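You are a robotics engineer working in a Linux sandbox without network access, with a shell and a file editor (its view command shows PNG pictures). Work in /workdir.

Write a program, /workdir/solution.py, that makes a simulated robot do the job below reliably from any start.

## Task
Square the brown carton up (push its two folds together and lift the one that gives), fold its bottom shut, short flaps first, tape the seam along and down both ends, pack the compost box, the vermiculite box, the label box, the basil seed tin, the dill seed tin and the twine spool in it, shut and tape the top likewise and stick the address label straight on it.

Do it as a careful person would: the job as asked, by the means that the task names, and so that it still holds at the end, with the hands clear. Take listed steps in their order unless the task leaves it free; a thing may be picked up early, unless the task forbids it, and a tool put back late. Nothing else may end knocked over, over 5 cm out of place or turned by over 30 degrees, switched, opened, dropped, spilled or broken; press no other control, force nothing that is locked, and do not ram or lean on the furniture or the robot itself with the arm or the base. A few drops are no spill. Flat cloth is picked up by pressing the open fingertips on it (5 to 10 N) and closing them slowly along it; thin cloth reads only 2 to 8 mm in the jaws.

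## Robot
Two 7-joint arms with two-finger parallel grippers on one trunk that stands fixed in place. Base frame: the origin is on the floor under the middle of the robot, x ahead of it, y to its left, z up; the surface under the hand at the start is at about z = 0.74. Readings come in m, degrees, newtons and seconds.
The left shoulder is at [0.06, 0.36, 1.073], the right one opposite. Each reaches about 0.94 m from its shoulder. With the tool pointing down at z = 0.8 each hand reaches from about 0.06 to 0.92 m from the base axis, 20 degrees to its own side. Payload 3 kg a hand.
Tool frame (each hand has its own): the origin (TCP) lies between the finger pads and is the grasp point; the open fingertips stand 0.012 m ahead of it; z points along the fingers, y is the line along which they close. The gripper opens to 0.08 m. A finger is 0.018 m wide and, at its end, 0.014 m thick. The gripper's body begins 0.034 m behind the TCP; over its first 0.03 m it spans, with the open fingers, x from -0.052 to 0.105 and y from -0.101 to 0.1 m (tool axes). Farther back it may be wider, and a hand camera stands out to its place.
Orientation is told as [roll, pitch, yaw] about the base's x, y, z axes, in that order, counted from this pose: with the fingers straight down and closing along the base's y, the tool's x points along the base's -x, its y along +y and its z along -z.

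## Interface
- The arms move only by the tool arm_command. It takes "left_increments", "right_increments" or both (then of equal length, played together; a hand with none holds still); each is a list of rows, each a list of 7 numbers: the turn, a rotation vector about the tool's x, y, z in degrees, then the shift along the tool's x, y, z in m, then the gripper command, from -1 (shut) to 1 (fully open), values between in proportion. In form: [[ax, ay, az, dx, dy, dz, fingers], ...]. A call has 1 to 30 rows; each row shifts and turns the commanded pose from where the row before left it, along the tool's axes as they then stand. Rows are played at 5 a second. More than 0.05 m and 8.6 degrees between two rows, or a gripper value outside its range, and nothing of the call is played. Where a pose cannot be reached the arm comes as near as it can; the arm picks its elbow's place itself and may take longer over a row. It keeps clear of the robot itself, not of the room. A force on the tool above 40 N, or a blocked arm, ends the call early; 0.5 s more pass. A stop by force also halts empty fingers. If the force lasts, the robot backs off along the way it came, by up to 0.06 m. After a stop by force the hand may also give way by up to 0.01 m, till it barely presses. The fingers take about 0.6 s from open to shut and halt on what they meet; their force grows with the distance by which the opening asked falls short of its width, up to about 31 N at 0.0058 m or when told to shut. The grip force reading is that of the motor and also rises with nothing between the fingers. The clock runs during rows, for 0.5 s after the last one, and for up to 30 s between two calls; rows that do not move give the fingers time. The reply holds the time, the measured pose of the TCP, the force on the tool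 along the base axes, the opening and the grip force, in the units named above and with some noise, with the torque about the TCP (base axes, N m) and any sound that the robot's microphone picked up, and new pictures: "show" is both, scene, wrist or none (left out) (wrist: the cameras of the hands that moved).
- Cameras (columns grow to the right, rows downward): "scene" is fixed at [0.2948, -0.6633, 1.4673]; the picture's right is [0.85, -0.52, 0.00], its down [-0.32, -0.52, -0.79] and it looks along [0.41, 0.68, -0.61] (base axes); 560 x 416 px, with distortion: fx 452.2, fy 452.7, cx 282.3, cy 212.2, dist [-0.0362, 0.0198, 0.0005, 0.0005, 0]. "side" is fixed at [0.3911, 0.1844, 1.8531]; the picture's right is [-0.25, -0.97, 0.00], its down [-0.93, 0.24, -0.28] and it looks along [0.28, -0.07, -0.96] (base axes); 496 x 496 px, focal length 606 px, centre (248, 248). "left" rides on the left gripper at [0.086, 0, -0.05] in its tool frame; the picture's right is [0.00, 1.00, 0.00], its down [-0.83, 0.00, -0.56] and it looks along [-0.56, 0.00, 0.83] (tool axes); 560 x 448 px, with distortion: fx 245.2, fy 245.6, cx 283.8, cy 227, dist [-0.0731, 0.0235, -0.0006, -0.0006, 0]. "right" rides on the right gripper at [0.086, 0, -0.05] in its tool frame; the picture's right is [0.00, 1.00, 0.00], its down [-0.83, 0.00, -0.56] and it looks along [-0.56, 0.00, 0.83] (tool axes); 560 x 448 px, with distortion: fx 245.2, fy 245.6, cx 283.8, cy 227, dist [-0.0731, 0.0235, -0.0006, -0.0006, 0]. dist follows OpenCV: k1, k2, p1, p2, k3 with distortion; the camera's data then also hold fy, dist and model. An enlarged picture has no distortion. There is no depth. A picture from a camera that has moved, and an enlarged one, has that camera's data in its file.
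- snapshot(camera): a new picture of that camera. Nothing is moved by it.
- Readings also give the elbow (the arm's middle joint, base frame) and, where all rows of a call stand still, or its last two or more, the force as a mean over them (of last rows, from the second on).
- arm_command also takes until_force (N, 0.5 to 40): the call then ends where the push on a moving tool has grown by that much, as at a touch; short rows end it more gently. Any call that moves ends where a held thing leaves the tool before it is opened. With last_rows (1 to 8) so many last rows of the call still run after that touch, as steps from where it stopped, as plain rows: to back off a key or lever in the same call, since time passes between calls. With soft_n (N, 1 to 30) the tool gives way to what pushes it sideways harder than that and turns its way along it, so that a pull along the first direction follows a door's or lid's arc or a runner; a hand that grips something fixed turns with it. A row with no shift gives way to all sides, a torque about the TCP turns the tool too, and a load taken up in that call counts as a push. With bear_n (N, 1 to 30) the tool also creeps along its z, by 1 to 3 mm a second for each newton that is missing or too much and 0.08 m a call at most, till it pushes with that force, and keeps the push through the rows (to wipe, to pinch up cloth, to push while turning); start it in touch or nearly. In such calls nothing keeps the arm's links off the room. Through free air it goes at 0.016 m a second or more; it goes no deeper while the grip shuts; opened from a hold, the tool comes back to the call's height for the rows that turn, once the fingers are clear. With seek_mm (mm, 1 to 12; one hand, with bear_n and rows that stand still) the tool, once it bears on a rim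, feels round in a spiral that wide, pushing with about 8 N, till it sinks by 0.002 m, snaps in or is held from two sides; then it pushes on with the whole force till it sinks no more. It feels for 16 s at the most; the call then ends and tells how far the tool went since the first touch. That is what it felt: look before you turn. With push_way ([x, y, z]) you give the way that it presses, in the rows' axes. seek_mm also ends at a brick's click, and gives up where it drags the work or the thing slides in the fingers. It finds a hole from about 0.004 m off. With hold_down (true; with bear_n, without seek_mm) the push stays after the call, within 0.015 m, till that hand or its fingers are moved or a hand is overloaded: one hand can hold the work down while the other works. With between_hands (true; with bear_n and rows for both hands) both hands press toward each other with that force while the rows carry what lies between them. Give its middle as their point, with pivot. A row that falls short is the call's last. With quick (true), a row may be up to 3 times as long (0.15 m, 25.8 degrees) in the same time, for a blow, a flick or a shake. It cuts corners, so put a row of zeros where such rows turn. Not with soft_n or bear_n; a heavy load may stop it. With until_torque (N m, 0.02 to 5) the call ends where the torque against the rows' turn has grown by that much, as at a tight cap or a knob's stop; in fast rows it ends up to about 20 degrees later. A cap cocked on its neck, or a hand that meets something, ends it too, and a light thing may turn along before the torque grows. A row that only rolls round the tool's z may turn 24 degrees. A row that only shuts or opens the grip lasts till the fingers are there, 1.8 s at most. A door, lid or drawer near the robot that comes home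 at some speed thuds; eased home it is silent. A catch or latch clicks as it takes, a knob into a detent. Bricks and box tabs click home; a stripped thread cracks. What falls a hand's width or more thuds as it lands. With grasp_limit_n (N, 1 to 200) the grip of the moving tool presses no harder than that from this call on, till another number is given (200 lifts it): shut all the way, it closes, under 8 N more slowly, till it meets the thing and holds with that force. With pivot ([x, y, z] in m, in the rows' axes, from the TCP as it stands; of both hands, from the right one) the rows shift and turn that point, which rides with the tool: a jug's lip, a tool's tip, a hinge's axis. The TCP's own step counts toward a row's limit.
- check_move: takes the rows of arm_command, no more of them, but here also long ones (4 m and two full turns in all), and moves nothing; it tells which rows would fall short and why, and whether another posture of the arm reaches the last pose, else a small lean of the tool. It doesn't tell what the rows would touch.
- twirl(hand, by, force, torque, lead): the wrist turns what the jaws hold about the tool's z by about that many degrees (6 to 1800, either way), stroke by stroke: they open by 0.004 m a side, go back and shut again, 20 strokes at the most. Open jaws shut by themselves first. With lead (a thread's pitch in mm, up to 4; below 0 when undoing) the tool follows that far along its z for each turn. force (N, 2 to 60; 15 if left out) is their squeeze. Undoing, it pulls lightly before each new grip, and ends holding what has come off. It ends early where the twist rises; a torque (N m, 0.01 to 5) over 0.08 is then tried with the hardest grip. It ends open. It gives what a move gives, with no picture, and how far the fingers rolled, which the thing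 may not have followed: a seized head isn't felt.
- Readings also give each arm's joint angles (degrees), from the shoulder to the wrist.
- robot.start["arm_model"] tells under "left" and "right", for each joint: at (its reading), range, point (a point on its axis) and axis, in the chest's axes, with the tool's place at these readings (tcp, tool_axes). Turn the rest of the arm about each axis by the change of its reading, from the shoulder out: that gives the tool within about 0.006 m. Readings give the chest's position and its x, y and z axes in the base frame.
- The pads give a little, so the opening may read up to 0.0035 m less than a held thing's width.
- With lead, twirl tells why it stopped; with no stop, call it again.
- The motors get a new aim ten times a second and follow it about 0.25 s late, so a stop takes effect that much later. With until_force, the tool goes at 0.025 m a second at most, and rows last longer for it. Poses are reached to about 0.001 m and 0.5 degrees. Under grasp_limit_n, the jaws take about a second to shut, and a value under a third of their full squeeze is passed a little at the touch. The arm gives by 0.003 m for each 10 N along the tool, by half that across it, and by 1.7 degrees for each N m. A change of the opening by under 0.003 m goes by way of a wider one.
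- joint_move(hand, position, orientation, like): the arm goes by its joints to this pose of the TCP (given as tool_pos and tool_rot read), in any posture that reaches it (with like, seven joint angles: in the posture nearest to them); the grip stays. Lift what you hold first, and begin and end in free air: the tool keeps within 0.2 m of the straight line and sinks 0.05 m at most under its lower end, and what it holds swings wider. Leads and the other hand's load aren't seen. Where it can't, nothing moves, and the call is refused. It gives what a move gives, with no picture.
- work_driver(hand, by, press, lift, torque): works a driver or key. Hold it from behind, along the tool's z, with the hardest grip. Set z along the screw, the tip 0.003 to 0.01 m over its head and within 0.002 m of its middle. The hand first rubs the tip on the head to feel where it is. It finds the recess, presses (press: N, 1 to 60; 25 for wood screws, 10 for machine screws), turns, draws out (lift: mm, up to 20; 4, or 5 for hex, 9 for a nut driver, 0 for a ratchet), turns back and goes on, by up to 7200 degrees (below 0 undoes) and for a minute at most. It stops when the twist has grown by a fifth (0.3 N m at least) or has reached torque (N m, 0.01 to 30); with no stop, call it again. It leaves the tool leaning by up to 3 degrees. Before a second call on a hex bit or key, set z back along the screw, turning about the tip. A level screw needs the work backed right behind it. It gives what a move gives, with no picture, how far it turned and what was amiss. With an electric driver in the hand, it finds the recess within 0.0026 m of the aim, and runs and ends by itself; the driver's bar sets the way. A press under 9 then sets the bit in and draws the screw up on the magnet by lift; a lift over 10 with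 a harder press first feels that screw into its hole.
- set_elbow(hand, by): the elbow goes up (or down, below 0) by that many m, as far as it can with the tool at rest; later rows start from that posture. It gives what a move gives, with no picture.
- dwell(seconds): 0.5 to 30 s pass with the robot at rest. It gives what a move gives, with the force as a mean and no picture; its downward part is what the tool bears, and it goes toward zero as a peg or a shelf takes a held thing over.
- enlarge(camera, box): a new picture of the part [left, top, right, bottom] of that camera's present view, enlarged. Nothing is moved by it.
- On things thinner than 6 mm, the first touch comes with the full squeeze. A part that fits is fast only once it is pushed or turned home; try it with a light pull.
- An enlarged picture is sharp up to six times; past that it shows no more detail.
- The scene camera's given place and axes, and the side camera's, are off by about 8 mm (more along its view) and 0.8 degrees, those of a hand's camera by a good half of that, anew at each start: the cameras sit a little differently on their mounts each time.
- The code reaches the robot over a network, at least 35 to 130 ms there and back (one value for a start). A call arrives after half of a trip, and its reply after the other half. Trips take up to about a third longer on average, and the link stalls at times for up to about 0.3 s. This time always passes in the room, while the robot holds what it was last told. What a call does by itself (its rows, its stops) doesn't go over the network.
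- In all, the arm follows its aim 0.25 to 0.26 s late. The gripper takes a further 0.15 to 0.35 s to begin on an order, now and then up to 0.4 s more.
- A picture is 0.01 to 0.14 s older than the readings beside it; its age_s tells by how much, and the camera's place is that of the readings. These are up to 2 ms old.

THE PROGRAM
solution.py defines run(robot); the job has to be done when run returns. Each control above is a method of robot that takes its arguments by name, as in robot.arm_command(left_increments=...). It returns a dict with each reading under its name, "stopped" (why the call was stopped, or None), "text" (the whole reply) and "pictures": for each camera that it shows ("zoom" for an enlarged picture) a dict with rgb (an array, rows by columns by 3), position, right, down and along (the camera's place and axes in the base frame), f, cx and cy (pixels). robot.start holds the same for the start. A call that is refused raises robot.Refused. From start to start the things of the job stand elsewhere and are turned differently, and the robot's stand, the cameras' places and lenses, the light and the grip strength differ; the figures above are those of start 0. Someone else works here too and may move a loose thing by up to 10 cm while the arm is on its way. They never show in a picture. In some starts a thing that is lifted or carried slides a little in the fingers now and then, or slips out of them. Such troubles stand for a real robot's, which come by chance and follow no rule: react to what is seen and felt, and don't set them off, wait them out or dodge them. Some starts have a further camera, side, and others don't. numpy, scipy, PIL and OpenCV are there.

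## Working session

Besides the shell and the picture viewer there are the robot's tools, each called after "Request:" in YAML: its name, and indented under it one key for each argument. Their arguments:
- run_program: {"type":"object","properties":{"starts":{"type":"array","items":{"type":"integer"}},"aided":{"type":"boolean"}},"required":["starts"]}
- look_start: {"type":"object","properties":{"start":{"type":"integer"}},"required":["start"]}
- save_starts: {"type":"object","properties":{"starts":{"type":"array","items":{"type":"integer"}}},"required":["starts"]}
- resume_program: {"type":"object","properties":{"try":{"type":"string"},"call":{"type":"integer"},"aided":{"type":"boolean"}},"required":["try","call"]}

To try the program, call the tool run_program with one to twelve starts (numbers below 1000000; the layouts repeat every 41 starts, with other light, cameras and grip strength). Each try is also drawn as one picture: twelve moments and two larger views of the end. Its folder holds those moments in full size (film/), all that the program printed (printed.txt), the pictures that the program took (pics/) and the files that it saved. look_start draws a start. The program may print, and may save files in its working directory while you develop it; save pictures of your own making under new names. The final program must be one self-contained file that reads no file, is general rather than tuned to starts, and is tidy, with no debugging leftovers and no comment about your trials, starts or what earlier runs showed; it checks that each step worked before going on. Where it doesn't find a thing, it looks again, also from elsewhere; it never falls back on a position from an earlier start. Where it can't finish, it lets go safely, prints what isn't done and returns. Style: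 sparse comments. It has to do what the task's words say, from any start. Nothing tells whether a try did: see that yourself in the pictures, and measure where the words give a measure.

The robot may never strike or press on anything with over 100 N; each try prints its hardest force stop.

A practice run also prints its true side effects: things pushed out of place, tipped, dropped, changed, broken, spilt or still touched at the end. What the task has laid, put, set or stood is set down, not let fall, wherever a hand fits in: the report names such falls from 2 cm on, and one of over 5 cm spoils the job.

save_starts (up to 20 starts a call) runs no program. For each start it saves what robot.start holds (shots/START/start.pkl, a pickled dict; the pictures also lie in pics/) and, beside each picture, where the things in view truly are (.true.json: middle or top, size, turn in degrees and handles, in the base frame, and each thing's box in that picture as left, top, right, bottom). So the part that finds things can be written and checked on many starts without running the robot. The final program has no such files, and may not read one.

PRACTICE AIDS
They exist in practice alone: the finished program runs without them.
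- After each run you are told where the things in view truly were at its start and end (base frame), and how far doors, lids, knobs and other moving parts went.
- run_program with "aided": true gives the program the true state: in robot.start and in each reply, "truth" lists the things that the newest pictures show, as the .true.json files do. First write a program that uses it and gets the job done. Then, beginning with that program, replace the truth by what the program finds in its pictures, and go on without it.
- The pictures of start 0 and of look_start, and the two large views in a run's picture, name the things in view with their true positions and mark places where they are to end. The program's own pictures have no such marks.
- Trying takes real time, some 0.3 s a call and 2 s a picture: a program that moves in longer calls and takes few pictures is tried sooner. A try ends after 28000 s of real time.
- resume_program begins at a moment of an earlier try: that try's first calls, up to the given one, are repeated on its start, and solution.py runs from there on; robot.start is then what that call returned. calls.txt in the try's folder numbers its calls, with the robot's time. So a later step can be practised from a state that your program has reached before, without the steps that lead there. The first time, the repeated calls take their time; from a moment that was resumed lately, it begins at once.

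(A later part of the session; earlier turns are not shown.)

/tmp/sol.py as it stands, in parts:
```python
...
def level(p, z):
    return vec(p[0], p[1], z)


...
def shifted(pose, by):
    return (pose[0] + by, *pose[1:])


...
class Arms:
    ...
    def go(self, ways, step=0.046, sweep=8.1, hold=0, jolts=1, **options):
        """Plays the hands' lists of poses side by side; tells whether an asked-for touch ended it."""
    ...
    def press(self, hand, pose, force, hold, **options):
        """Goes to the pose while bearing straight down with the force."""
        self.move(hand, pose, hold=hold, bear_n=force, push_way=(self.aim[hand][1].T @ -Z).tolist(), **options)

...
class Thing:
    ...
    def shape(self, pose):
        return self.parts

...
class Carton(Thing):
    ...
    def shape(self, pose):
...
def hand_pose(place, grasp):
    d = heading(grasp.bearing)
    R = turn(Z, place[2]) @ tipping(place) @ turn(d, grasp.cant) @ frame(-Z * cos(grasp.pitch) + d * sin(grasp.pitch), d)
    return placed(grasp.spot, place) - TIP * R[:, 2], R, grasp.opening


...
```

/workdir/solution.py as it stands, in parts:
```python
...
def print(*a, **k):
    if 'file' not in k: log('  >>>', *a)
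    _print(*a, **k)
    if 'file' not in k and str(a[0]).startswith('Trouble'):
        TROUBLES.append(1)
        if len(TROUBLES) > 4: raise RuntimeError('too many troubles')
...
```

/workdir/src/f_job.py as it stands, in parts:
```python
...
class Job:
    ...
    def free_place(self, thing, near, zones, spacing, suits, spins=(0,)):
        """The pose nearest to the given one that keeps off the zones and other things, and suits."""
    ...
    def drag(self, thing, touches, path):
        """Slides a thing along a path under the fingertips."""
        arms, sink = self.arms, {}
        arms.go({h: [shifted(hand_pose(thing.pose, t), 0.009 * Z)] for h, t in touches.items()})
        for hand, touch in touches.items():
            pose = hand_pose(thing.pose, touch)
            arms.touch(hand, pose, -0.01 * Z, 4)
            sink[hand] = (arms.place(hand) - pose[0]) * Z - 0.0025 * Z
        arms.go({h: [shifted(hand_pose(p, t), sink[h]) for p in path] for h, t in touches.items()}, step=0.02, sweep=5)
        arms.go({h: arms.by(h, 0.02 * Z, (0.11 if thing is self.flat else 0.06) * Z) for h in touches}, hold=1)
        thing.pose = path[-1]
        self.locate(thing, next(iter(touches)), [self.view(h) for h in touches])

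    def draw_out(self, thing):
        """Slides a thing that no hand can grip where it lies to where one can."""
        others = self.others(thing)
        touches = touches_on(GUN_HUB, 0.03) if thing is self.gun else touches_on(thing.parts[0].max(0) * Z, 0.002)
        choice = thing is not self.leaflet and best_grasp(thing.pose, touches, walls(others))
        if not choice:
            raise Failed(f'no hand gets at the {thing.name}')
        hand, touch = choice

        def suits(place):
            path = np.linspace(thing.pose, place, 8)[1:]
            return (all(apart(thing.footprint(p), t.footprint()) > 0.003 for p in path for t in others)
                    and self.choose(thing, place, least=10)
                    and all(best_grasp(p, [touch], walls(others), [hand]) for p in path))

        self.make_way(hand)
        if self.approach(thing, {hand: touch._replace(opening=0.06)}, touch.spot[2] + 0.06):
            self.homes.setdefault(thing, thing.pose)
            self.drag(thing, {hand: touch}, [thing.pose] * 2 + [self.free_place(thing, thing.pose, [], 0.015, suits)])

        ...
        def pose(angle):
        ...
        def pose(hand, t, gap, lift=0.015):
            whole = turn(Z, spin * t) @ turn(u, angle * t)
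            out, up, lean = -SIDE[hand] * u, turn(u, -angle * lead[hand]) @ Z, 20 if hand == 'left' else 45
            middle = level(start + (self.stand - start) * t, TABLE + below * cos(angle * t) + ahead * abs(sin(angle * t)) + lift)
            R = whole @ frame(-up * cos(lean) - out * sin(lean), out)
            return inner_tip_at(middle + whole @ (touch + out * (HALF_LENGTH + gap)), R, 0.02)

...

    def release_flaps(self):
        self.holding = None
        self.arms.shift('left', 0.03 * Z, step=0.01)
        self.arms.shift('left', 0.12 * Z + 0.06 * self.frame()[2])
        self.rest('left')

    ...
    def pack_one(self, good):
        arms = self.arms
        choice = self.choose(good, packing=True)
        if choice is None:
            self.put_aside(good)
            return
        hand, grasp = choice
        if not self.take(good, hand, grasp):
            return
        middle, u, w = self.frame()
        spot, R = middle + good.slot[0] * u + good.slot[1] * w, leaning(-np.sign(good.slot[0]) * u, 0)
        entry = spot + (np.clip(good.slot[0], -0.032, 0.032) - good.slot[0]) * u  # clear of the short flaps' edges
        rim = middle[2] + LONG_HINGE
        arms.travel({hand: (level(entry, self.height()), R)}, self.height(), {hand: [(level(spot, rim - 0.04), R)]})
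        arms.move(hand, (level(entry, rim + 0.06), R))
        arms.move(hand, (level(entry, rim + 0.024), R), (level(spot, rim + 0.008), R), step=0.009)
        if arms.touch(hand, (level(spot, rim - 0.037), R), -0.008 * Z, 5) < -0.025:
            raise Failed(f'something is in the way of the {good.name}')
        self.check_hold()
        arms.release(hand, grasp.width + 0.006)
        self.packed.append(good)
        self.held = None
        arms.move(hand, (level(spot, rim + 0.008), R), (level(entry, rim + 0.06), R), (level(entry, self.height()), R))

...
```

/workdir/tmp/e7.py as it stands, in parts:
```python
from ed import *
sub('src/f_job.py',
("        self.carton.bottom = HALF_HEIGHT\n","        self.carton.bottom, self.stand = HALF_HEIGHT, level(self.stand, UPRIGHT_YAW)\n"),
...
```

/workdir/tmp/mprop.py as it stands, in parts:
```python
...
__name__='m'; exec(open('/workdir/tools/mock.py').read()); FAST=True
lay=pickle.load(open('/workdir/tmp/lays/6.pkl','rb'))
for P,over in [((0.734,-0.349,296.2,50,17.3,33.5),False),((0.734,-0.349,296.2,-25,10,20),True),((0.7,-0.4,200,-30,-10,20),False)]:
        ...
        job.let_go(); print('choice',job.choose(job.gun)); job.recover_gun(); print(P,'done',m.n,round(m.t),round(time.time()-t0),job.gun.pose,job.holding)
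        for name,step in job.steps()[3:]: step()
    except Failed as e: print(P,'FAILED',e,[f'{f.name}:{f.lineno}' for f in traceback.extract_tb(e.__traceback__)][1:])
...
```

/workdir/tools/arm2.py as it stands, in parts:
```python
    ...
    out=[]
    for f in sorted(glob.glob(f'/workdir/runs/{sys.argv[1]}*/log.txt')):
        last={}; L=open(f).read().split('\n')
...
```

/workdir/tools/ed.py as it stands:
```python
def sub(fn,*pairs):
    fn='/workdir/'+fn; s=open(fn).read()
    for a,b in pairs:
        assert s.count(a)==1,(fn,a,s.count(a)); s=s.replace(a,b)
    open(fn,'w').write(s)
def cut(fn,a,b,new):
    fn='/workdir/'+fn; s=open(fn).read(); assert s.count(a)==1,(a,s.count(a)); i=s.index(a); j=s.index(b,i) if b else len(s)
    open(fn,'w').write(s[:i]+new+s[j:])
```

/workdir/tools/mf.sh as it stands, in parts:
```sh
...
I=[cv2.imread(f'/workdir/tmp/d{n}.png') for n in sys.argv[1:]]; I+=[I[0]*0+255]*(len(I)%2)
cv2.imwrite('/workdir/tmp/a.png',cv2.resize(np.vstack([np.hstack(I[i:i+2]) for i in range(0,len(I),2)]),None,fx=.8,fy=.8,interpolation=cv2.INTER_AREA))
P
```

```bash
cd /workdir && PYTHONPATH=tools python3 - <<'E'
from ed import *
sub('src/f_job.py',
('''        arms.go({h: [shifted(hand_pose(p, t), sink[h]) for p in path] for h, t in touches.items()}, step=0.02, sweep=5)
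''','''        if thing is self.flat:
            arms.go({h: [shifted(hand_pose(p, t), sink[h]) for p in path] for h, t in touches.items()}, step=0.02, sweep=5)
        else:
            for shift in (0 * Z, level(path[-1] - thing.pose[:3], 0)):
                arms.press(hand, shifted(arms.aim[hand], shift), 12 if thing is self.gun else 5, 4, step=0.01)
'''),
('''{hand: touch}, [thing.pose] * 2 + [self.free_place(thing, thing.pose, [], 0.015, suits)])''',
 '''{hand: touch}, [self.free_place(thing, thing.pose[:3], [], 0.015, suits)])'''),
('''path = np.linspace(thing.pose, place, 8)[1:]''','''path = np.linspace(thing.pose[:3], place, 8)[1:]'''),
('''    def release_flaps(self):
        self.holding = None
''','''    def release_flaps(self):
        if self.holding == 'seam':  # with no tape on them they spring up
            self.carton.pose[4:] = (55, 55, 30, 30) if self.packed else (87, 87, 48, 48)
        self.holding = None
'''),
('-0.008 * Z, 5) < -0.025','-0.008 * Z, 7) < -0.025'),
)
E
ls runs/060_start213 | head -20; sed -n '1,3p;274,276p' runs/060_start213/calls.txt | cut -c1-400; ls runs/060_start213/pics | head -5; cat tools/build.py
```

```text
calls.txt
film
film.png
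layout.pkl
log.txt
pics
pics.pkl
printed.txt
solution.py
state0.pkl
state1.pkl
state2.pkl
state3.pkl
state4.pkl
state5.pkl
state6.pkl
state7.pkl
state8.pkl
1 1.0 s arm_command
2 2.8 s arm_command
3 2.9 s snapshot
274 571.6 s arm_command
275 572.7 s arm_command
276 574.5 s arm_command
000_left.json
000_left.png
000_right.json
000_right.png
000_scene.json
import sys,glob,pickle
# build.py final | build.py LAST [RUN STEP]
src=''.join(open(f).read() for f in sorted(glob.glob('/workdir/src/[a-y]_*.py')))
if sys.argv[1]!='final':
    res=None
    if len(sys.argv)>2:
        res=glob.glob(f'/workdir/runs/{sys.argv[2]}')[0]+f'/state{sys.argv[3]}.pkl'; print('resume at call',pickle.load(open(res,'rb'))[0])
    src+=open('/workdir/src/z_dev.py').read()+f'LAST={sys.argv[1]}\nRESUME={res!r}\n'
compile(src,'solution.py','exec'); open('/workdir/solution.py','w').write(src); print(src.count('\n'),'lines')
```

```bash
cd /workdir && sed -e "s#lays/6.pkl#lays/8.pkl#" -e "s#^for P,over in .*#for P,over in [((0.7469,-0.3669,-78),False)]:#" -e "s#for name,step in job.steps()\[3:\]: step()#job.seal(job.shut_bottom)#" tmp/mprop.py > tmp/mdraw.py && TRACE=drag python3 tmp/mdraw.py 2>&1 | tail -12 | cut -c1-200; python3 tools/build.py final; python3 - <<'E'
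import ast,re,collections
s=open('/workdir/solution.py').read(); t=ast.parse(s)
names=collections.Counter(re.findall(r'[A-Za-z_]\w*',s))
defs=set()
for n in ast.walk(t):
    if isinstance(n,(ast.FunctionDef,ast.ClassDef)): defs.add(n.name)
    if isinstance(n,ast.Name) and isinstance(n.ctx,ast.Store): defs.add(n.id)
    if isinstance(n,ast.Attribute) and isinstance(n.ctx,ast.Store): defs.add(n.attr)
    if isinstance(n,ast.arg): defs.add(n.arg)
    if isinstance(n,ast.alias): defs.add(n.name)
print('once:',[d for d in defs if names[d]==1])
print('longest',sorted(map(len,s.split('\n')))[-8:])
print([l.strip() for l in s.split('\n') if '#' in l and not l.strip().startswith('# ---')])
E
sed -n '/^class Arms/q;p' src/b_arm.py | head -190
```

```text
       39 drag 1480 l [0.622 0.079 0.773] [9, 42, 18, 107, -21, 34, -58] r [ 0.589 -0.161  0.772] [6, 33, 13, 125, 7, 18, -71]
       40 drag 1483 l [0.622 0.079 0.754] [10, 45, 17, 106, -22, 33, -57]
       41 drag 1483 r [ 0.589 -0.161  0.753] [7, 36, 12, 124, 6, 16, -72]
       42 drag 1486 l [0.439 0.046 0.761] [24, 29, 12, 136, -20, 17, -21] r [ 0.502 -0.188  0.761] [-3, 28, 21, 140, 2, 13, -92]
       43 drag 1490 l [0.439 0.046 0.871] [17, 12, 22, 139, -8, 31, -29] r [ 0.502 -0.188  0.871] [-11, 10, 30, 143, 11, 28, -96]
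choice None
       167 drag 1480 r [ 0.731 -0.334  0.814] [0, 41, 3, 98, -3, 41, -8]
       168 drag 1483 r [ 0.731 -0.334  0.795] [0, 43, 2, 97, -3, 39, -8]
       169 drag 1489 r [ 0.731 -0.334  0.805] [0, 43, 2, 97, -3, 39, -8]
       170 drag 1489 r [ 0.491 -0.349  0.805] [-2, 14, 3, 150, -3, 16, -9]
       171 drag 1490 r [ 0.491 -0.349  0.865] [-3, 4, 4, 151, -1, 26, -10]
(0.7469, -0.3669, -78) done 173 312 8 [  0.507  -0.382 -78.   ] None
2162 lines
once: ['run', 'numpy']
longest [127, 127, 128, 128, 129, 131, 132, 133]
["# Colours: ranges of log(red/green), log(blue/green) and log(green) over the table's.", "GUN_MIDDLE = vec(0.139, -0.0515, 0)  # from the roller, whose x runs toward the handle's end", '# Where both arms work well on the standing carton, and the table space that they need there and for squaring.', 'UPRIGHT_YAW = -58  # folding the top flaps turns the carton back by a few degrees', 'thing.sided = False  # from here on it is known which end is which', "if self.holding == 'seam':  # with no tape on them they spring up", "entry = spot + (np.clip(good.slot[0], -0.032, 0.032) - good.slot[0]) * u  # clear of the short flaps' edges", 'with contextlib.suppress(Failed):  # the loss of a thing may stop the move after it, too']


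# ---------------------------------------------------------------- the arms

DOWN = np.diag([-1.0, 1.0, -1.0])
CHEST = vec(0, 0, 1.073)
SHOULDER = {h: vec(0.06, 0.36 * SIDE[h], 1.073) for h in HANDS}
JOINT_MIN = vec(-164, -99, -164, 6, -164, -33, -209)
JOINT_MAX = vec(164, 99, 164, 174, 164, 179, 119)
CAMERA = vec(0.086, 0, -0.05)
CAMERA_AXES = vec((0, -0.827, -0.5623), (1, 0, 0), (0, -0.5623, 0.827))
TIP = 0.012
OPEN, SHUT = 0.08, 0.0
GENTLE, UNLIMITED = 18, 200


def leaning(out, angle):
    """Fingers down, the hand leaning toward out, its camera on that side."""
    return frame(-Z * cos(angle) - out * sin(angle), out)


def home(hand, outward=10, reach=0.55):
    """At the usual reach, the upper arm can stand upright there and turn freely."""
    return level(SHOULDER[hand] + reach * heading(outward * SIDE[hand]), 1.08), leaning(SIDE[hand] * Y, 0)


def inner_tip_at(point, R, gap=None):
    return point - R @ vec(-0.009, 0, TIP), R, gap


def outer_tip_at(point, R, gap=None):
    return point - R @ vec(0.009, 0, TIP), R, gap


def shifted(pose, by):
    return (pose[0] + by, *pose[1:])


def looking(eye, target, right):
    along = unit(target - eye)
    right = unit(right - along * (right @ along))
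    u, _, v = np.linalg.svd(np.column_stack([right, np.cross(along, right), along]) @ CAMERA_AXES.T)
    return eye - u @ v @ CAMERA, u @ v


def margins(q):
    margin = np.minimum(q - JOINT_MIN, JOINT_MAX - q)
    margin[:, 3] = np.minimum(margin[:, 3] * 1.5, q[:, 3] - 35)
    return margin.min(1)


def twisted(q):
    return (q[:, 2] / 60) ** 2 + (q[:, 4] / 60) ** 2


def elbow_out(q):
    return twisted(q) + np.maximum(0, 40 + q[:, 1] * np.sin(np.radians(q[:, 0])))


def wrist_over(q):
    return ((q[:, 4] + 120) / 8) ** 2


def postures(hand, p, R):
    """Joint angles that reach a pose, one set for each step of the last joint, with their margins to the limits."""
    m = -SIDE[hand]
    q7 = np.arange(-205, 118, 3.0)
    c, s = np.cos(np.radians(m * q7))[:, None], np.sin(np.radians(m * q7))[:, None]
    x, y, z = R.T
    axis6, offset6 = s * x + c * y, s * y - c * x
    wrist = p - 0.207 * z - 0.088 * offset6 - SHOULDER[hand]
    d, e = np.linalg.norm(wrist, axis=-1), unit(wrist)
    upper, fore = math.hypot(0.316, 0.0825), math.hypot(0.384, 0.0825)
    found = []
    with np.errstate(invalid='ignore'):
        at_wrist = np.arccos((fore ** 2 + d * d - upper ** 2) / (2 * fore * d)) + math.atan(0.0825 / 0.384)
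        at_shoulder = np.arccos((upper ** 2 + d * d - fore ** 2) / (2 * upper * d)) + math.atan(0.0825 / 0.316)
        ez, ex = e @ z, (e * offset6).sum(-1)
        for branch in (1, -1):
            bend = (np.arctan2(ex, ez) + branch * np.arccos(np.cos(at_wrist) / np.hypot(ez, ex)))[:, None]
            axis5 = np.cos(bend) * z + np.sin(bend) * offset6
            up = -unit(axis5 - e * (axis5 * e).sum(-1, keepdims=True))
            axis3 = np.cos(at_shoulder)[:, None] * e + np.sin(at_shoulder)[:, None] * up
            axis4 = np.cross(up, e)
            q1, q2 = np.degrees(np.arctan2(axis3[:, 1], axis3[:, 0])), np.degrees(np.arccos(axis3[:, 2]))
            q3, q6 = angle_about(unit(np.cross(Z, axis3)), axis4, axis3), angle_about(axis5, z, axis6)
            rest = [angle_about(axis3, axis5, axis4), m * angle_about(axis4, axis6, axis5), (q6 + 90) % 360 - 90, q7]
            found += [np.stack([m * q1, q2, m * q3, *rest], -1),
                      np.stack([m * (q1 % 360 - 180), -q2, m * (q3 % 360 - 180), *rest], -1)]
    q = np.vstack(found)
    q = q[margins(q) > 0]
    return q, margins(q)


def natural(hand, p, R):
    """The least twisted posture at a pose, and its margin."""
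    q, margin = postures(hand, p, R)
    if not len(q):
        return None, -1
    i = np.argmin((20 / (margin + 2)) ** 2 + twisted(q))
    return q[i], margin[i]


def between(poses, step=0.03, sweep=6):
    out = [poses[0][:2]]
    for (p, R, *_), (q, Q, *_) in zip(poses, poses[1:]):
        spin = Rotation.from_matrix(Q @ R.T).as_rotvec()
        n = max(1, math.ceil(max(dist(p, q) / step, math.degrees(dist(spin)) / sweep) - 1e-6))
        out += [(p + (q - p) * t, Rotation.from_rotvec(spin * t).as_matrix() @ R) for t in np.arange(1, n + 1) / n]
    return out


def kinematics(model, q):
    """The tool's places, axes and Jacobians at many postures."""
    R, t, points, axes = np.tile(np.eye(3), (len(q), 1, 1)), CHEST, [], []
    for angle, at, point, axis in zip(q.T, model['at'], np.array(model['point']), unit(model['axis'])):
        points.append(R @ point + t)
        axes.append(R @ axis)
        R = R @ Rotation.from_rotvec(np.outer(np.radians(angle - at), axis)).as_matrix()
        t = points[-1] - R @ point
    tcp = R @ model['tcp'] + t
    return tcp, R @ np.transpose(model['tool_axes']), np.dstack([np.cross(axes, tcp - points), axes]).transpose(1, 2, 0)


def followed(model, q, poses):
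    """The arm follows poses with the least joint motion: where that takes these postures, and their least margins."""
    least = np.full(len(q), 90.0)
    for p, R, *_ in poses:
        for _ in range(2):
            tcp, axes, jacobian = kinematics(model, q)
            miss = np.c_[p - tcp, Rotation.from_matrix(R @ axes.transpose(0, 2, 1)).as_rotvec()]
            q = q + np.degrees(np.linalg.pinv(jacobian) @ miss[..., None])[..., 0]
        least = np.minimum(least, margins(q))
    return q, least


def route(model, hand, start, approach, work, bias):
    """The cost and the chain of postures to one that gets through the work; the bias adds to the last posture's cost."""
    q, cost, history = np.array([start], float), np.zeros(1), []
    for p, R in approach:
        before, (q, margin) = q, postures(hand, p, R)
        if not len(q):
            return np.inf, None
        jump = np.abs(q[:, None] - before).max(-1)
        total = cost + (jump / 15) ** 2 + (jump / 25) ** 6
        cost = total.min(1) + 0.3 * (20 / (margin + 2)) ** 2
        history.append((q, total.argmin(1)))
    kept = np.where(np.abs(q[:, None] - q).max(-1) < 10, followed(model, q, work)[1], np.inf).min(1)
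    cost += 4 * (20 / (np.maximum(kept, 0) + 2)) ** 2 - np.minimum(kept, 0) + 5 * bias(q)
    i, chain = cost.argmin(), []
    for q, back in history[::-1]:
        chain.insert(0, q[i])
        i = back[i]
    return cost.min(), chain


def swing(start, goal, turns=0):
    """Poses on a straight way to the goal, and how far they twist about the fingers."""
    (p0, R0), (p, R) = start[:2], goal[:2]
    axis = np.cross(R0[:, 2], R[:, 2])
    tip = math.degrees(math.atan2(dist(axis), R0[:, 2] @ R[:, 2]))
    twist = angle_about(turn(axis, tip) @ R0[:, 0], R[:, 0], R[:, 2]) + 360 * turns
    n = max(1, math.ceil(max(dist(p, p0) / 0.045, math.hypot(twist, tip) / 7.9)))
    way = [(p0 + (p - p0) * t, turn(axis, tip * t) @ R0 @ turn(Z, twist * t)) for t in np.arange(1, n + 1) / n]
    way[0] += tuple(goal[2:])
    return way, twist


def windings(hand, q, way):
    """The way with the shortest twists and, if that nears the last joint's end, with a turn more on its highest leg."""
    legs = list(zip(way, way[1:]))
    twists = [swing(*leg)[1] for leg in legs]
    sweep = wrap(bearing(way[-1][0] - SHOULDER[hand]) - bearing(way[0][0] - SHOULDER[hand]))
    roll = q[6] + q[4] * cos(q[5]) - SIDE[hand] * (sweep + sum(twists)) + 45
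    free = max(range(len(legs)), key=lambda i: (abs(twists[i]) > 25, min(p[0][2] for p in legs[i])))
    return [[pose for i, leg in enumerate(legs) for pose in swing(*leg, turns * (i == free))[0]]
            for turns in [0] + [np.sign(roll) * SIDE[hand]] * int(abs(roll) > 145)]
```

```bash
cd /workdir; tail -3 solution.py
```

```text
                job.let_go()
            return
    print('The carton is packed, taped and labelled.')
```

Request:
run_program:
  starts: [214,217,221,222]

```text
start 214: the program ran to its end; ended at 918 s after 458 calls; force stops 0; side effects: none; picture: runs/061_start214/film.png
truly, at the start (base frame, m): brown carton middle [0.655, 0.029, 0.742], turned 163.0 degrees; compost box middle [0.48, 0.283, 0.76], turned -25.0 degrees; brown carton inside top [0.668, 0.071, 0.818], turned 163.0 degrees; vermiculite box middle [0.562, 0.397, 0.758], turned 34.0 degrees; label box middle [0.741, 0.434, 0.75], turned -97.0 degrees; basil seed tin middle [0.672, 0.252, 0.752], turned 76.0 degrees; dill seed tin middle [0.527, 0.51, 0.752], turned 123.0 degrees; twine spool middle [0.589, 0.299, 0.76], turned -178.0 degrees; address label middle [0.809, -0.262, 0.815], turned -63.0 degrees; brown carton left top flap middle [0.659, -0.061, 0.748], turned to 0.0 degrees (shut 90.0, open 0.0); brown carton front top flap middle [0.629, -0.057, 0.742], turned to 0.0 degrees (shut 90.0, open 0.0); red tape gun middle [0.525, -0.295, 0.769], turned -83.0 degrees; brown carton left wall middle [0.684, 0.02, 0.748], turned to 2.0 degrees (shut 90.0, open 0.0); label feeder middle [0.833, -0.25, 0.777], turned -63.0 degrees; brown carton back top flap middle [0.486, -0.014, 0.751], turned to 0.0 degrees (shut 90.0, open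 0.0); brown carton back wall middle [0.511, 0.071, 0.751], turned to 178.0 degrees (shut 90.0, open 0.0)
truly, at the end (base frame, m): brown carton middle [0.394, -0.076, 0.792], turned 128.0 degrees; compost box middle [0.412, -0.003, 0.767], turned 127.0 degrees; brown carton inside top [0.455, -0.029, 0.748], turned 128.0 degrees; vermiculite box middle [0.466, -0.08, 0.765], turned -53.0 degrees; label box middle [0.465, 0.01, 0.757], turned 130.0 degrees; basil seed tin middle [0.415, -0.009, 0.8], turned -98.0 degrees; dill seed tin middle [0.447, -0.054, 0.795], turned 99.0 degrees; twine spool middle [0.506, -0.053, 0.767], turned -154.0 degrees; address label middle [0.427, -0.052, 0.845], turned 38.0 degrees; teaspoon middle [0.59, -0.7, 0.857], turned -15.0 degrees; bowl of vermiculite middle [0.73, -0.7, 0.875], turned -90.0 degrees; red tape gun middle [0.526, -0.31, 0.769], turned -83.0 degrees; plant mister trigger middle [0.926, -0.655, 1.03], turned to -0.0 degrees (shut 0.0, open 20.0); plant mister middle [0.9, -0.67, 0.962], turned -150.0 degrees
truly, parts that move: brown carton left top flap turns from 90 (shut) to 0 (open) degrees: 0 at the start, 0 to 96 on the way, 89.7 at the end; brown carton front top flap turns from 90 (shut) to 0 (open) degrees: 0 at the start, -133.6 to 90.1 on the way, 90 at the end; brown carton left wall turns from 90 (shut) to 0 (open) degrees: 2 at the start, 2 to 92.9 on the way, 89.7 at the end; brown carton back top flap turns from 90 (shut) to 0 (open) degrees: 0 at the start, -130.4 to 90.1 on the way, 89.9 at the end; brown carton back wall turns from 90 (shut) to 0 (open) degrees: 178 at the start, 47.4 to 178 on the way, 90.3 at the end; brown carton back bottom flap turns from 90 (shut) to 0 (open) degrees: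 0 at the start, -68.8 to 90.3 on the way, 90 at the end; brown carton right bottom flap turns from 90 (shut) to 0 (open) degrees: -0 at the start, -0 to 145.1 on the way, 89.7 at the end; brown carton right wall turns from 90 (shut) to 0 (open) degrees: 2 at the start, 2 to 132.6 on the way, 89.7 at the end
The carton is packed, taped and labelled.

start 217: the program ran to its end; ended at 1164 s after 586 calls; force stops 0; side effects: none; picture: runs/061_start217/film.png
truly, at the start (base frame, m): brown carton middle [0.584, -0.068, 0.742], turned -165.0 degrees; compost box middle [0.567, 0.17, 0.76], turned 90.0 degrees; brown carton inside top [0.572, -0.025, 0.818], turned -165.0 degrees; vermiculite box middle [0.692, 0.111, 0.758], turned -71.0 degrees; label box middle [0.931, 0.366, 0.75], turned 45.0 degrees; basil seed tin middle [0.733, 0.348, 0.752], turned -6.0 degrees; dill seed tin middle [0.708, 0.197, 0.752], turned 179.0 degrees; twine spool middle [0.784, 0.18, 0.76], turned -146.0 degrees; address label middle [0.913, -0.448, 0.815], turned -61.0 degrees; brown carton left top flap middle [0.636, -0.142, 0.748], turned to 0.0 degrees (shut 90.0, open 0.0); brown carton front top flap middle [0.608, -0.153, 0.742], turned to 0.0 degrees (shut 90.0, open 0.0); brown carton left wall middle [0.613, -0.06, 0.748], turned to 2.0 degrees (shut 90.0, open 0.0); brown carton back top flap middle [0.463, -0.193, 0.751], turned to 0.0 degrees (shut 90.0, open 0.0); brown carton left bottom flap middle [0.591, 0.022, 0.748], turned to 0.0 degrees (shut 90.0, open 0.0); brown carton back wall middle [0.44, -0.107, 0.751], turned to 178.0 degrees (shut 90.0, open 0.0); brown carton front bottom flap middle [0.561, 0.018, 0.742], turned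 to 0.0 degrees (shut 90.0, open 0.0)
truly, at the end (base frame, m): brown carton middle [0.525, 0.006, 0.793], turned -58.0 degrees; compost box middle [0.421, -0.009, 0.767], turned -57.0 degrees; brown carton inside top [0.46, -0.035, 0.748], turned -58.0 degrees; vermiculite box middle [0.467, -0.091, 0.765], turned 124.0 degrees; label box middle [0.474, -0.001, 0.757], turned -56.0 degrees; basil seed tin middle [0.424, -0.012, 0.8], turned -172.0 degrees; dill seed tin middle [0.452, -0.059, 0.797], turned 171.0 degrees; twine spool middle [0.511, -0.062, 0.767], turned -140.0 degrees; address label middle [0.492, -0.017, 0.846], turned 33.0 degrees; red tape gun middle [0.659, -0.513, 0.769], turned -84.0 degrees; brown carton right wall middle [0.518, -0.126, 0.792], turned to 89.6 degrees (shut 90.0, open 0.0); brown carton right top flap middle [0.497, -0.094, 0.839], turned to 89.7 degrees (shut 90.0, open 0.0)
truly, parts that move: brown carton left top flap turns from 90 (shut) to 0 (open) degrees: 0 at the start, -0.2 to 95.5 on the way, 89.7 at the end; brown carton front top flap turns from 90 (shut) to 0 (open) degrees: 0 at the start, -131.5 to 90.1 on the way, 89.9 at the end; brown carton left wall turns from 90 (shut) to 0 (open) degrees: 2 at the start, 2 to 93.2 on the way, 89.6 at the end; brown carton back top flap turns from 90 (shut) to 0 (open) degrees: 0 at the start, -134.3 to 90.1 on the way, 89.8 at the end; brown carton left bottom flap turns from 90 (shut) to 0 (open) degrees: 0 at the start, 0 to 147 on the way, 89.7 at the end; brown carton back wall turns from 90 (shut) to 0 (open) degrees: 178 at the start, 47.9 to 178 on the way, 90.4 at the end; brown carton front bottom flap turns from 90 (shut) to 0 (open) degrees: 0 at the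 start, -70.3 to 90.3 on the way, 90 at the end; brown carton right top flap turns from 90 (shut) to 0 (open) degrees: -0 at the start, -0.1 to 96.1 on the way, 89.7 at the end
Trouble: stopped in row 7 (left hand): the held thing left the tool.
Trouble: stopped in row 8 (right hand): the held thing left the tool.
Trouble: stopped in row 9 (right hand): the held thing left the tool.
The carton is packed, taped and labelled.

start 221: the program ran to its end; ended at 909 s after 456 calls; force stops 0; side effects: none; picture: runs/061_start221/film.png
truly, at the start (base frame, m): brown carton middle [0.588, 0.011, 0.742], turned -93.0 degrees; compost box middle [0.478, 0.19, 0.76], turned 153.0 degrees; brown carton inside top [0.544, 0.013, 0.818], turned -93.0 degrees; vermiculite box middle [0.704, 0.411, 0.758], turned -134.0 degrees; label box middle [0.688, 0.248, 0.75], turned -115.0 degrees; basil seed tin middle [0.601, 0.438, 0.752], turned 134.0 degrees; dill seed tin middle [0.586, 0.199, 0.752], turned -132.0 degrees; twine spool middle [0.596, 0.361, 0.76], turned 9.0 degrees; address label middle [0.785, -0.392, 0.815], turned -66.0 degrees; brown carton back wall middle [0.581, -0.139, 0.751], turned to 178.0 degrees (shut 90.0, open 0.0); brown carton back bottom flap middle [0.492, -0.135, 0.751], turned to 0.0 degrees (shut 90.0, open 0.0); brown carton back top flap middle [0.669, -0.144, 0.751], turned to 0.0 degrees (shut 90.0, open 0.0); brown carton front bottom flap middle [0.499, 0.015, 0.742], turned to 0.0 degrees (shut 90.0, open 0.0); brown carton left wall middle [0.59, 0.041, 0.748], turned to 2.0 degrees (shut 90.0, open 0.0); brown carton front top flap middle [0.677, 0.006, 0.742], turned to 0.0 degrees (shut 90.0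, open 0.0); brown carton left bottom flap middle [0.505, 0.045, 0.748], turned to 0.0 degrees (shut 90.0, open 0.0)
truly, at the end (base frame, m): brown carton middle [0.526, 0.002, 0.792], turned -57.0 degrees; compost box middle [0.425, -0.013, 0.767], turned 123.0 degrees; brown carton inside top [0.462, -0.039, 0.748], turned -57.0 degrees; vermiculite box middle [0.472, -0.097, 0.765], turned 122.0 degrees; basil seed tin middle [0.425, -0.016, 0.8], turned -50.0 degrees; address label middle [0.495, -0.026, 0.845], turned 33.0 degrees; red tape gun middle [0.496, -0.464, 0.769], turned -104.0 degrees; label feeder middle [0.809, -0.381, 0.777], turned -66.0 degrees; teaspoon middle [0.59, -0.8, 0.857], turned -15.0 degrees; bowl of vermiculite middle [0.73, -0.8, 0.875], turned -90.0 degrees
truly, parts that move: brown carton back wall turns from 90 (shut) to 0 (open) degrees: 178 at the start, 46.6 to 178 on the way, 91.3 at the end; brown carton back bottom flap turns from 90 (shut) to 0 (open) degrees: 0 at the start, -68.2 to 90.3 on the way, 90 at the end; brown carton back top flap turns from 90 (shut) to 0 (open) degrees: 0 at the start, -134.4 to 90.1 on the way, 89.9 at the end; brown carton front bottom flap turns from 90 (shut) to 0 (open) degrees: 0 at the start, -68.8 to 90.3 on the way, 90 at the end; brown carton left wall turns from 90 (shut) to 0 (open) degrees: 2 at the start, 2 to 92.3 on the way, 88.7 at the end; brown carton front top flap turns from 90 (shut) to 0 (open) degrees: 0 at the start, -134.1 to 90.1 on the way, 90 at the end; brown carton left bottom flap turns from 90 (shut) to 0 (open) degrees: 0 at the start, 0 to 146.9 on the way, 89.7 at the end; brown carton right wall turns from 90 (shut) to 0 (open) degrees: 2 at the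 start, 2 to 133.4 on the way, 88.7 at the end
The carton is packed, taped and labelled.

start 222: the program ran to its end; ended at 1250 s after 624 calls; force stops 3, the hardest at 48 N; side effects: none; picture: runs/061_start222/film.png
truly, at the start (base frame, m): brown carton middle [0.552, -0.066, 0.742], turned -90.0 degrees; compost box middle [0.527, 0.104, 0.76], turned 82.0 degrees; brown carton inside top [0.507, -0.067, 0.818], turned -90.0 degrees; vermiculite box middle [0.517, 0.256, 0.758], turned 21.0 degrees; label box middle [0.779, 0.308, 0.75], turned -54.0 degrees; basil seed tin middle [0.628, 0.145, 0.752], turned -122.0 degrees; dill seed tin middle [0.648, 0.344, 0.752], turned 53.0 degrees; twine spool middle [0.713, 0.194, 0.76], turned -170.0 degrees; address label middle [0.739, -0.39, 0.815], turned -83.0 degrees; brown carton back top flap middle [0.642, -0.215, 0.751], turned to 0.0 degrees (shut 90.0, open 0.0); brown carton back wall middle [0.553, -0.216, 0.751], turned to 178.0 degrees (shut 90.0, open 0.0); brown carton front top flap middle [0.641, -0.066, 0.742], turned to 0.0 degrees (shut 90.0, open 0.0); brown carton left top flap middle [0.637, -0.035, 0.748], turned to 0.0 degrees (shut 90.0, open 0.0); brown carton back bottom flap middle [0.464, -0.217, 0.751], turned to 0.0 degrees (shut 90.0, open 0.0); leaflet middle [0.889, -0.086, 0.873], turned -91.0 degrees; label feeder middle [0.765, -0.387, 0.777], turned -83.0 degrees
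truly, at the end (base frame, m): brown carton middle [0.52, 0.017, 0.792], turned -51.0 degrees; compost box middle [0.418, -0.005, 0.767], turned 129.0 degrees; brown carton inside top [0.46, -0.031, 0.748], turned -51.0 degrees; label box middle [0.47, 0.004, 0.756], turned -51.0 degrees; basil seed tin middle [0.421, -0.011, 0.8], turned 133.0 degrees; twine spool middle [0.514, -0.051, 0.767], turned -138.0 degrees; address label middle [0.878, -0.4, 0.74], turned 179.0 degrees; red tape gun middle [0.458, -0.501, 0.769], turned -67.0 degrees; label feeder middle [0.764, -0.343, 0.777], turned -70.0 degrees
truly, parts that move: brown carton back top flap turns from 90 (shut) to 0 (open) degrees: 0 at the start, -136.1 to 90 on the way, 89.7 at the end; brown carton back wall turns from 90 (shut) to 0 (open) degrees: 178 at the start, 46.3 to 178 on the way, 90.2 at the end; brown carton front top flap turns from 90 (shut) to 0 (open) degrees: 0 at the start, -130.8 to 90.1 on the way, 90 at the end; brown carton left top flap turns from 90 (shut) to 0 (open) degrees: 0 at the start, 0 to 92.9 on the way, 89.7 at the end; brown carton back bottom flap turns from 90 (shut) to 0 (open) degrees: 0 at the start, -69.9 to 90.3 on the way, 90 at the end; brown carton front bottom flap turns from 90 (shut) to 0 (open) degrees: 0 at the start, -69.1 to 90.3 on the way, 90 at the end; brown carton left bottom flap turns from 90 (shut) to 0 (open) degrees: 0 at the start, 0 to 142.6 on the way, 89.7 at the end; brown carton left wall turns from 90 (shut) to 0 (open) degrees: 2 at the start, 2 to 93.4 on the way, 89.8 at the end
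Trouble: the label is not on the carton.
Trouble: the address label is not to be found.
Trouble: the label is not on the carton.
Trouble: stopped in row 2 (right hand): the force on the tool passed its limit at 43 N (the readings are from after the stop).
Trouble: the right arm did not get into its posture.
Trouble: the right arm did not get into its posture.
Stopped: it did not work out. Not done: stick the label on, put things back.
```

```bash
cd /workdir; ls runs/061_start222/pics | grep png | tail -48 | tr '\n' ' '; echo; awk '$1>=440 && $1<=520 {printf "%s:%s:%s ", $1,$2,substr($4,1,4)}' runs/061_start222/calls.txt; cat runs/061_start222/pics/$(ls runs/061_start222/pics | grep json | tail -1)
```

```text
448_right.png 458_right.png 463_right.png 466_left.png 493_left.png 494_right.png 505_left.png 506_right.png 514_right.png 516_right.png 518_left.png 519_right.png 521_left.png 522_right.png 525_left.png 526_right.png 528_left.png 529_right.png 531_left.png 532_right.png 534_left.png 535_right.png 537_left.png 538_right.png 540_left.png 541_right.png 543_left.png 544_right.png 552_left.png 553_right.png 563_right.png 565_right.png 574_right.png 576_left.png 603_left.png 604_right.png 620_left.png 621_right.png 630_right.png 632_right.png 642_left.png 643_right.png 648_right.png 651_right.png 663_left.png 664_right.png 671_right.png 673_right.png 
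440:915.0:snap 441:915.1:snap 442:916.9:join 443:919.0:arm_ 444:923.1:join 445:924.0:arm_ 446:925.8:arm_ 447:927.6:arm_ 448:929.8:arm_ 449:931.4:join 450:932.6:join 451:935.0:arm_ 452:935.1:snap 453:935.3:snap 454:937.1:join 455:940.1:arm_ 456:942.4:join 457:944.8:join 458:946.7:join 459:948.7:join 460:950.6:arm_ 461:950.6:snap 462:955.7:arm_ 463:955.8:snap 464:959.3:arm_ 465:959.4:snap 466:959.5:snap 467:961.5:arm_ 468:961.7:snap 469:961.8:snap 470:964.3:arm_ 471:964.4:snap 472:964.5:snap 473:967.6:arm_ 474:967.7:snap 475:967.9:snap 476:970.1:arm_ 477:970.2:snap 478:970.3:snap 479:976.9:arm_ 480:977.0:snap 481:977.1:snap 482:979.6:arm_ 483:979.7:snap 484:979.8:snap 485:981.9:arm_ 486:982.0:snap 487:982.1:snap 488:984.6:arm_ 489:984.7:snap 490:984.8:snap 491:986.3:arm_ 492:988.1:arm_ 493:990.0:arm_ 494:993.0:arm_ 495:995.0:set_ 496:998.3:join 497:1001.5:arm_ 498:1001.6:snap 499:1001.8:snap 500:1003.4:join 501:1006.4:arm_ 502:1008.7:join 503:1011.0:join 504:1012.9:join 505:1014.8:join 506:1015.8:join 507:1017.6:arm_ 508:1017.8:snap 509:1022.7:arm_ 510:1022.9:snap 511:1025.2:join 512:1027.2:join 513:1029.2:join 514:1030.7:join 515:1032.5:arm_ 516:1034.2:arm_ 517:1036.0:arm_ 518:1040.8:arm_ 519:1040.9:snap 520:1043.3:arm_ {"position": [0.6322, -0.2789, 1.1593], "right": [-0.1405, 0.99, 0.0024], "down": [0.7383, 0.1032, 0.6666], "along": [0.6597, 0.0955, -0.7454], "f": 245.2, "cx": 283.8, "cy": 227.0, "fy": 245.6, "dist": [-0.0731, 0.0235, -0.0006, -0.0006, 0], "model": "radial", "age_s": 0.052}
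```

View /workdir/runs/061_start222/film.png

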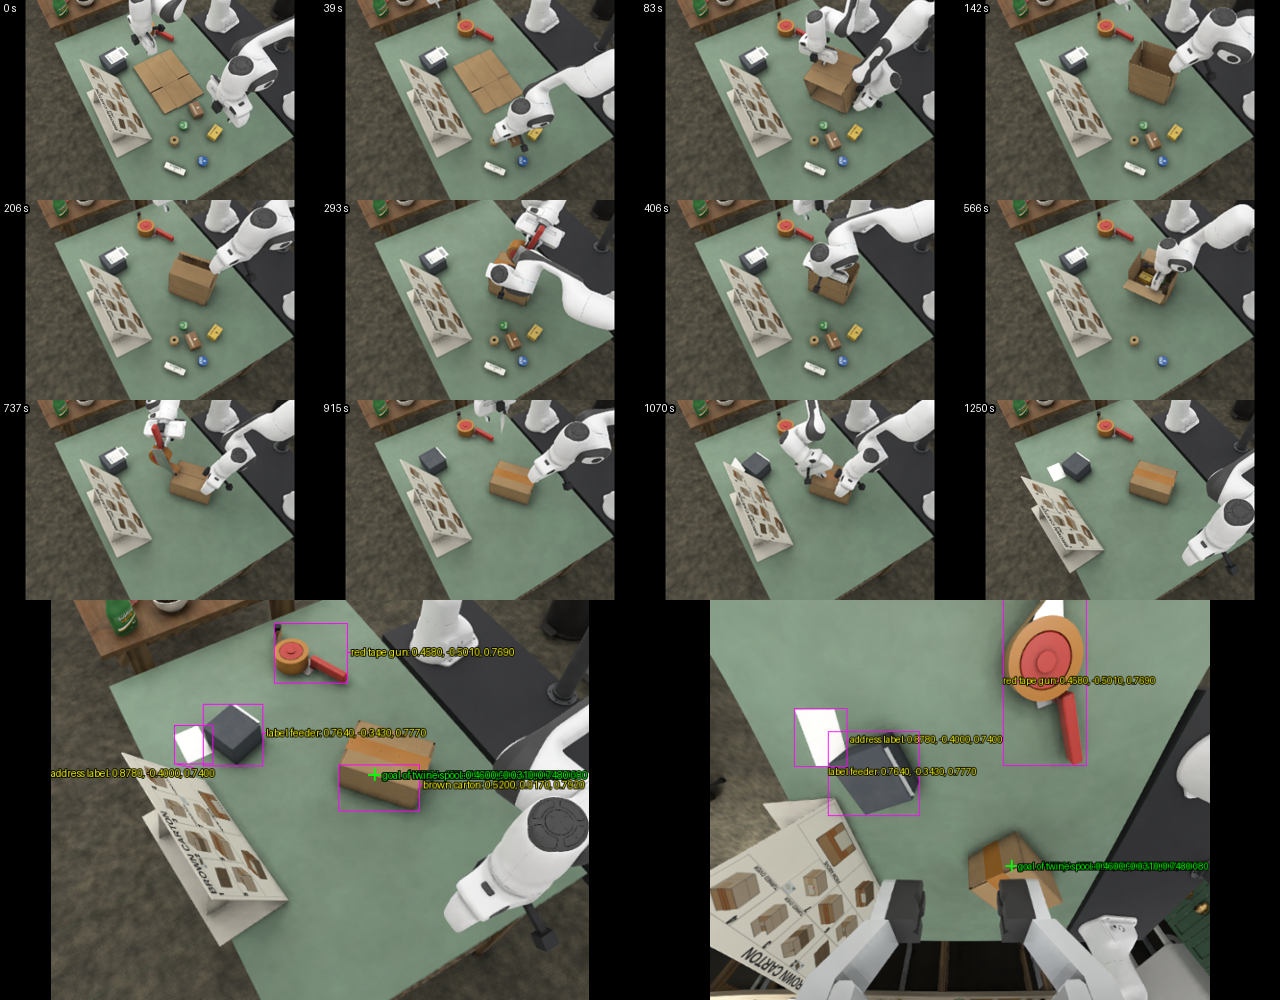

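```bash
cd /workdir && cat > tools/pf.py <<'E'
"""pf.py RUN cols scale name.. : pictures from pics/ by file name prefix"""
import sys,glob,cv2,numpy as np
d=glob.glob(f'/workdir/runs/{sys.argv[1]}')[0]+'/pics/'; cols,sc=int(sys.argv[2]),float(sys.argv[3]); ims=[]
for a in sys.argv[4:]:
    f=glob.glob(d+a+'_*.png')[0]; im=cv2.resize(cv2.imread(f),None,fx=sc,fy=sc,interpolation=cv2.INTER_AREA); cv2.putText(im,f.split('/')[-1][:-4],(4,16),0,.5,(0,255,255),1); ims.append(im)
H,W=ims[0].shape[:2]; S=np.zeros((H*-(-len(ims)//cols),W*cols,3),np.uint8)
for k,i in enumerate(ims): S[k//cols*H:k//cols*H+H,k%cols*W:k%cols*W+W]=i
cv2.imwrite('/workdir/tmp/a.png',S)
E
python3 tools/pf.py 061_start222 3 0.8 458 463 466 493 494 505 506 514 516; awk '$1>=395 && $1<=463 {printf "%s:%s:%s ", $1,$2,substr($4,1,4)}' runs/061_start222/calls.txt;  ls runs/061_start222/pics | grep png | tail -60 | head -14 | tr '\n' ' '; ls runs/061_start222/film
```

```text
395:838.9:arm_ 396:839.0:snap 397:839.2:snap 398:840.9:join 399:842.4:join 400:844.6:arm_ 401:846.2:join 402:848.5:join 403:850.6:join 404:852.5:join 405:853.5:join 406:855.7:arm_ 407:855.8:snap 408:857.1:arm_ 409:858.7:arm_ 410:860.5:arm_ 411:865.4:arm_ 412:865.5:snap 413:867.9:arm_ 414:868.1:snap 415:870.4:arm_ 416:872.5:join 417:874.7:join 418:876.7:join 419:877.8:join 420:879.6:arm_ 421:881.6:arm_ 422:885.2:arm_ 423:888.7:arm_ 424:890.3:arm_ 425:892.3:arm_ 426:894.9:arm_ 427:896.3:arm_ 428:897.3:arm_ 429:898.9:arm_ 430:899.9:arm_ 431:901.5:arm_ 432:902.6:arm_ 433:904.2:arm_ 434:905.2:arm_ 435:906.8:arm_ 436:907.8:arm_ 437:909.4:arm_ 438:910.3:arm_ 439:914.9:arm_ 440:915.0:snap 441:915.1:snap 442:916.9:join 443:919.0:arm_ 444:923.1:join 445:924.0:arm_ 446:925.8:arm_ 447:927.6:arm_ 448:929.8:arm_ 449:931.4:join 450:932.6:join 451:935.0:arm_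 452:935.1:snap 453:935.3:snap 454:937.1:join 455:940.1:arm_ 456:942.4:join 457:944.8:join 458:946.7:join 459:948.7:join 460:950.6:arm_ 461:950.6:snap 462:955.7:arm_ 463:955.8:snap 333_left.png 347_left.png 348_right.png 355_left.png 356_right.png 374_right.png 377_right.png 382_right.png 391_right.png 438_right.png 444_right.png 447_left.png 448_right.png 458_right.png 00_0s.png
01_39s.png
02_83s.png
03_142s.png
04_206s.png
05_293s.png
06_406s.png
07_566s.png
08_737s.png
09_915s.png
10_1070s.png
11_1250s.png
```

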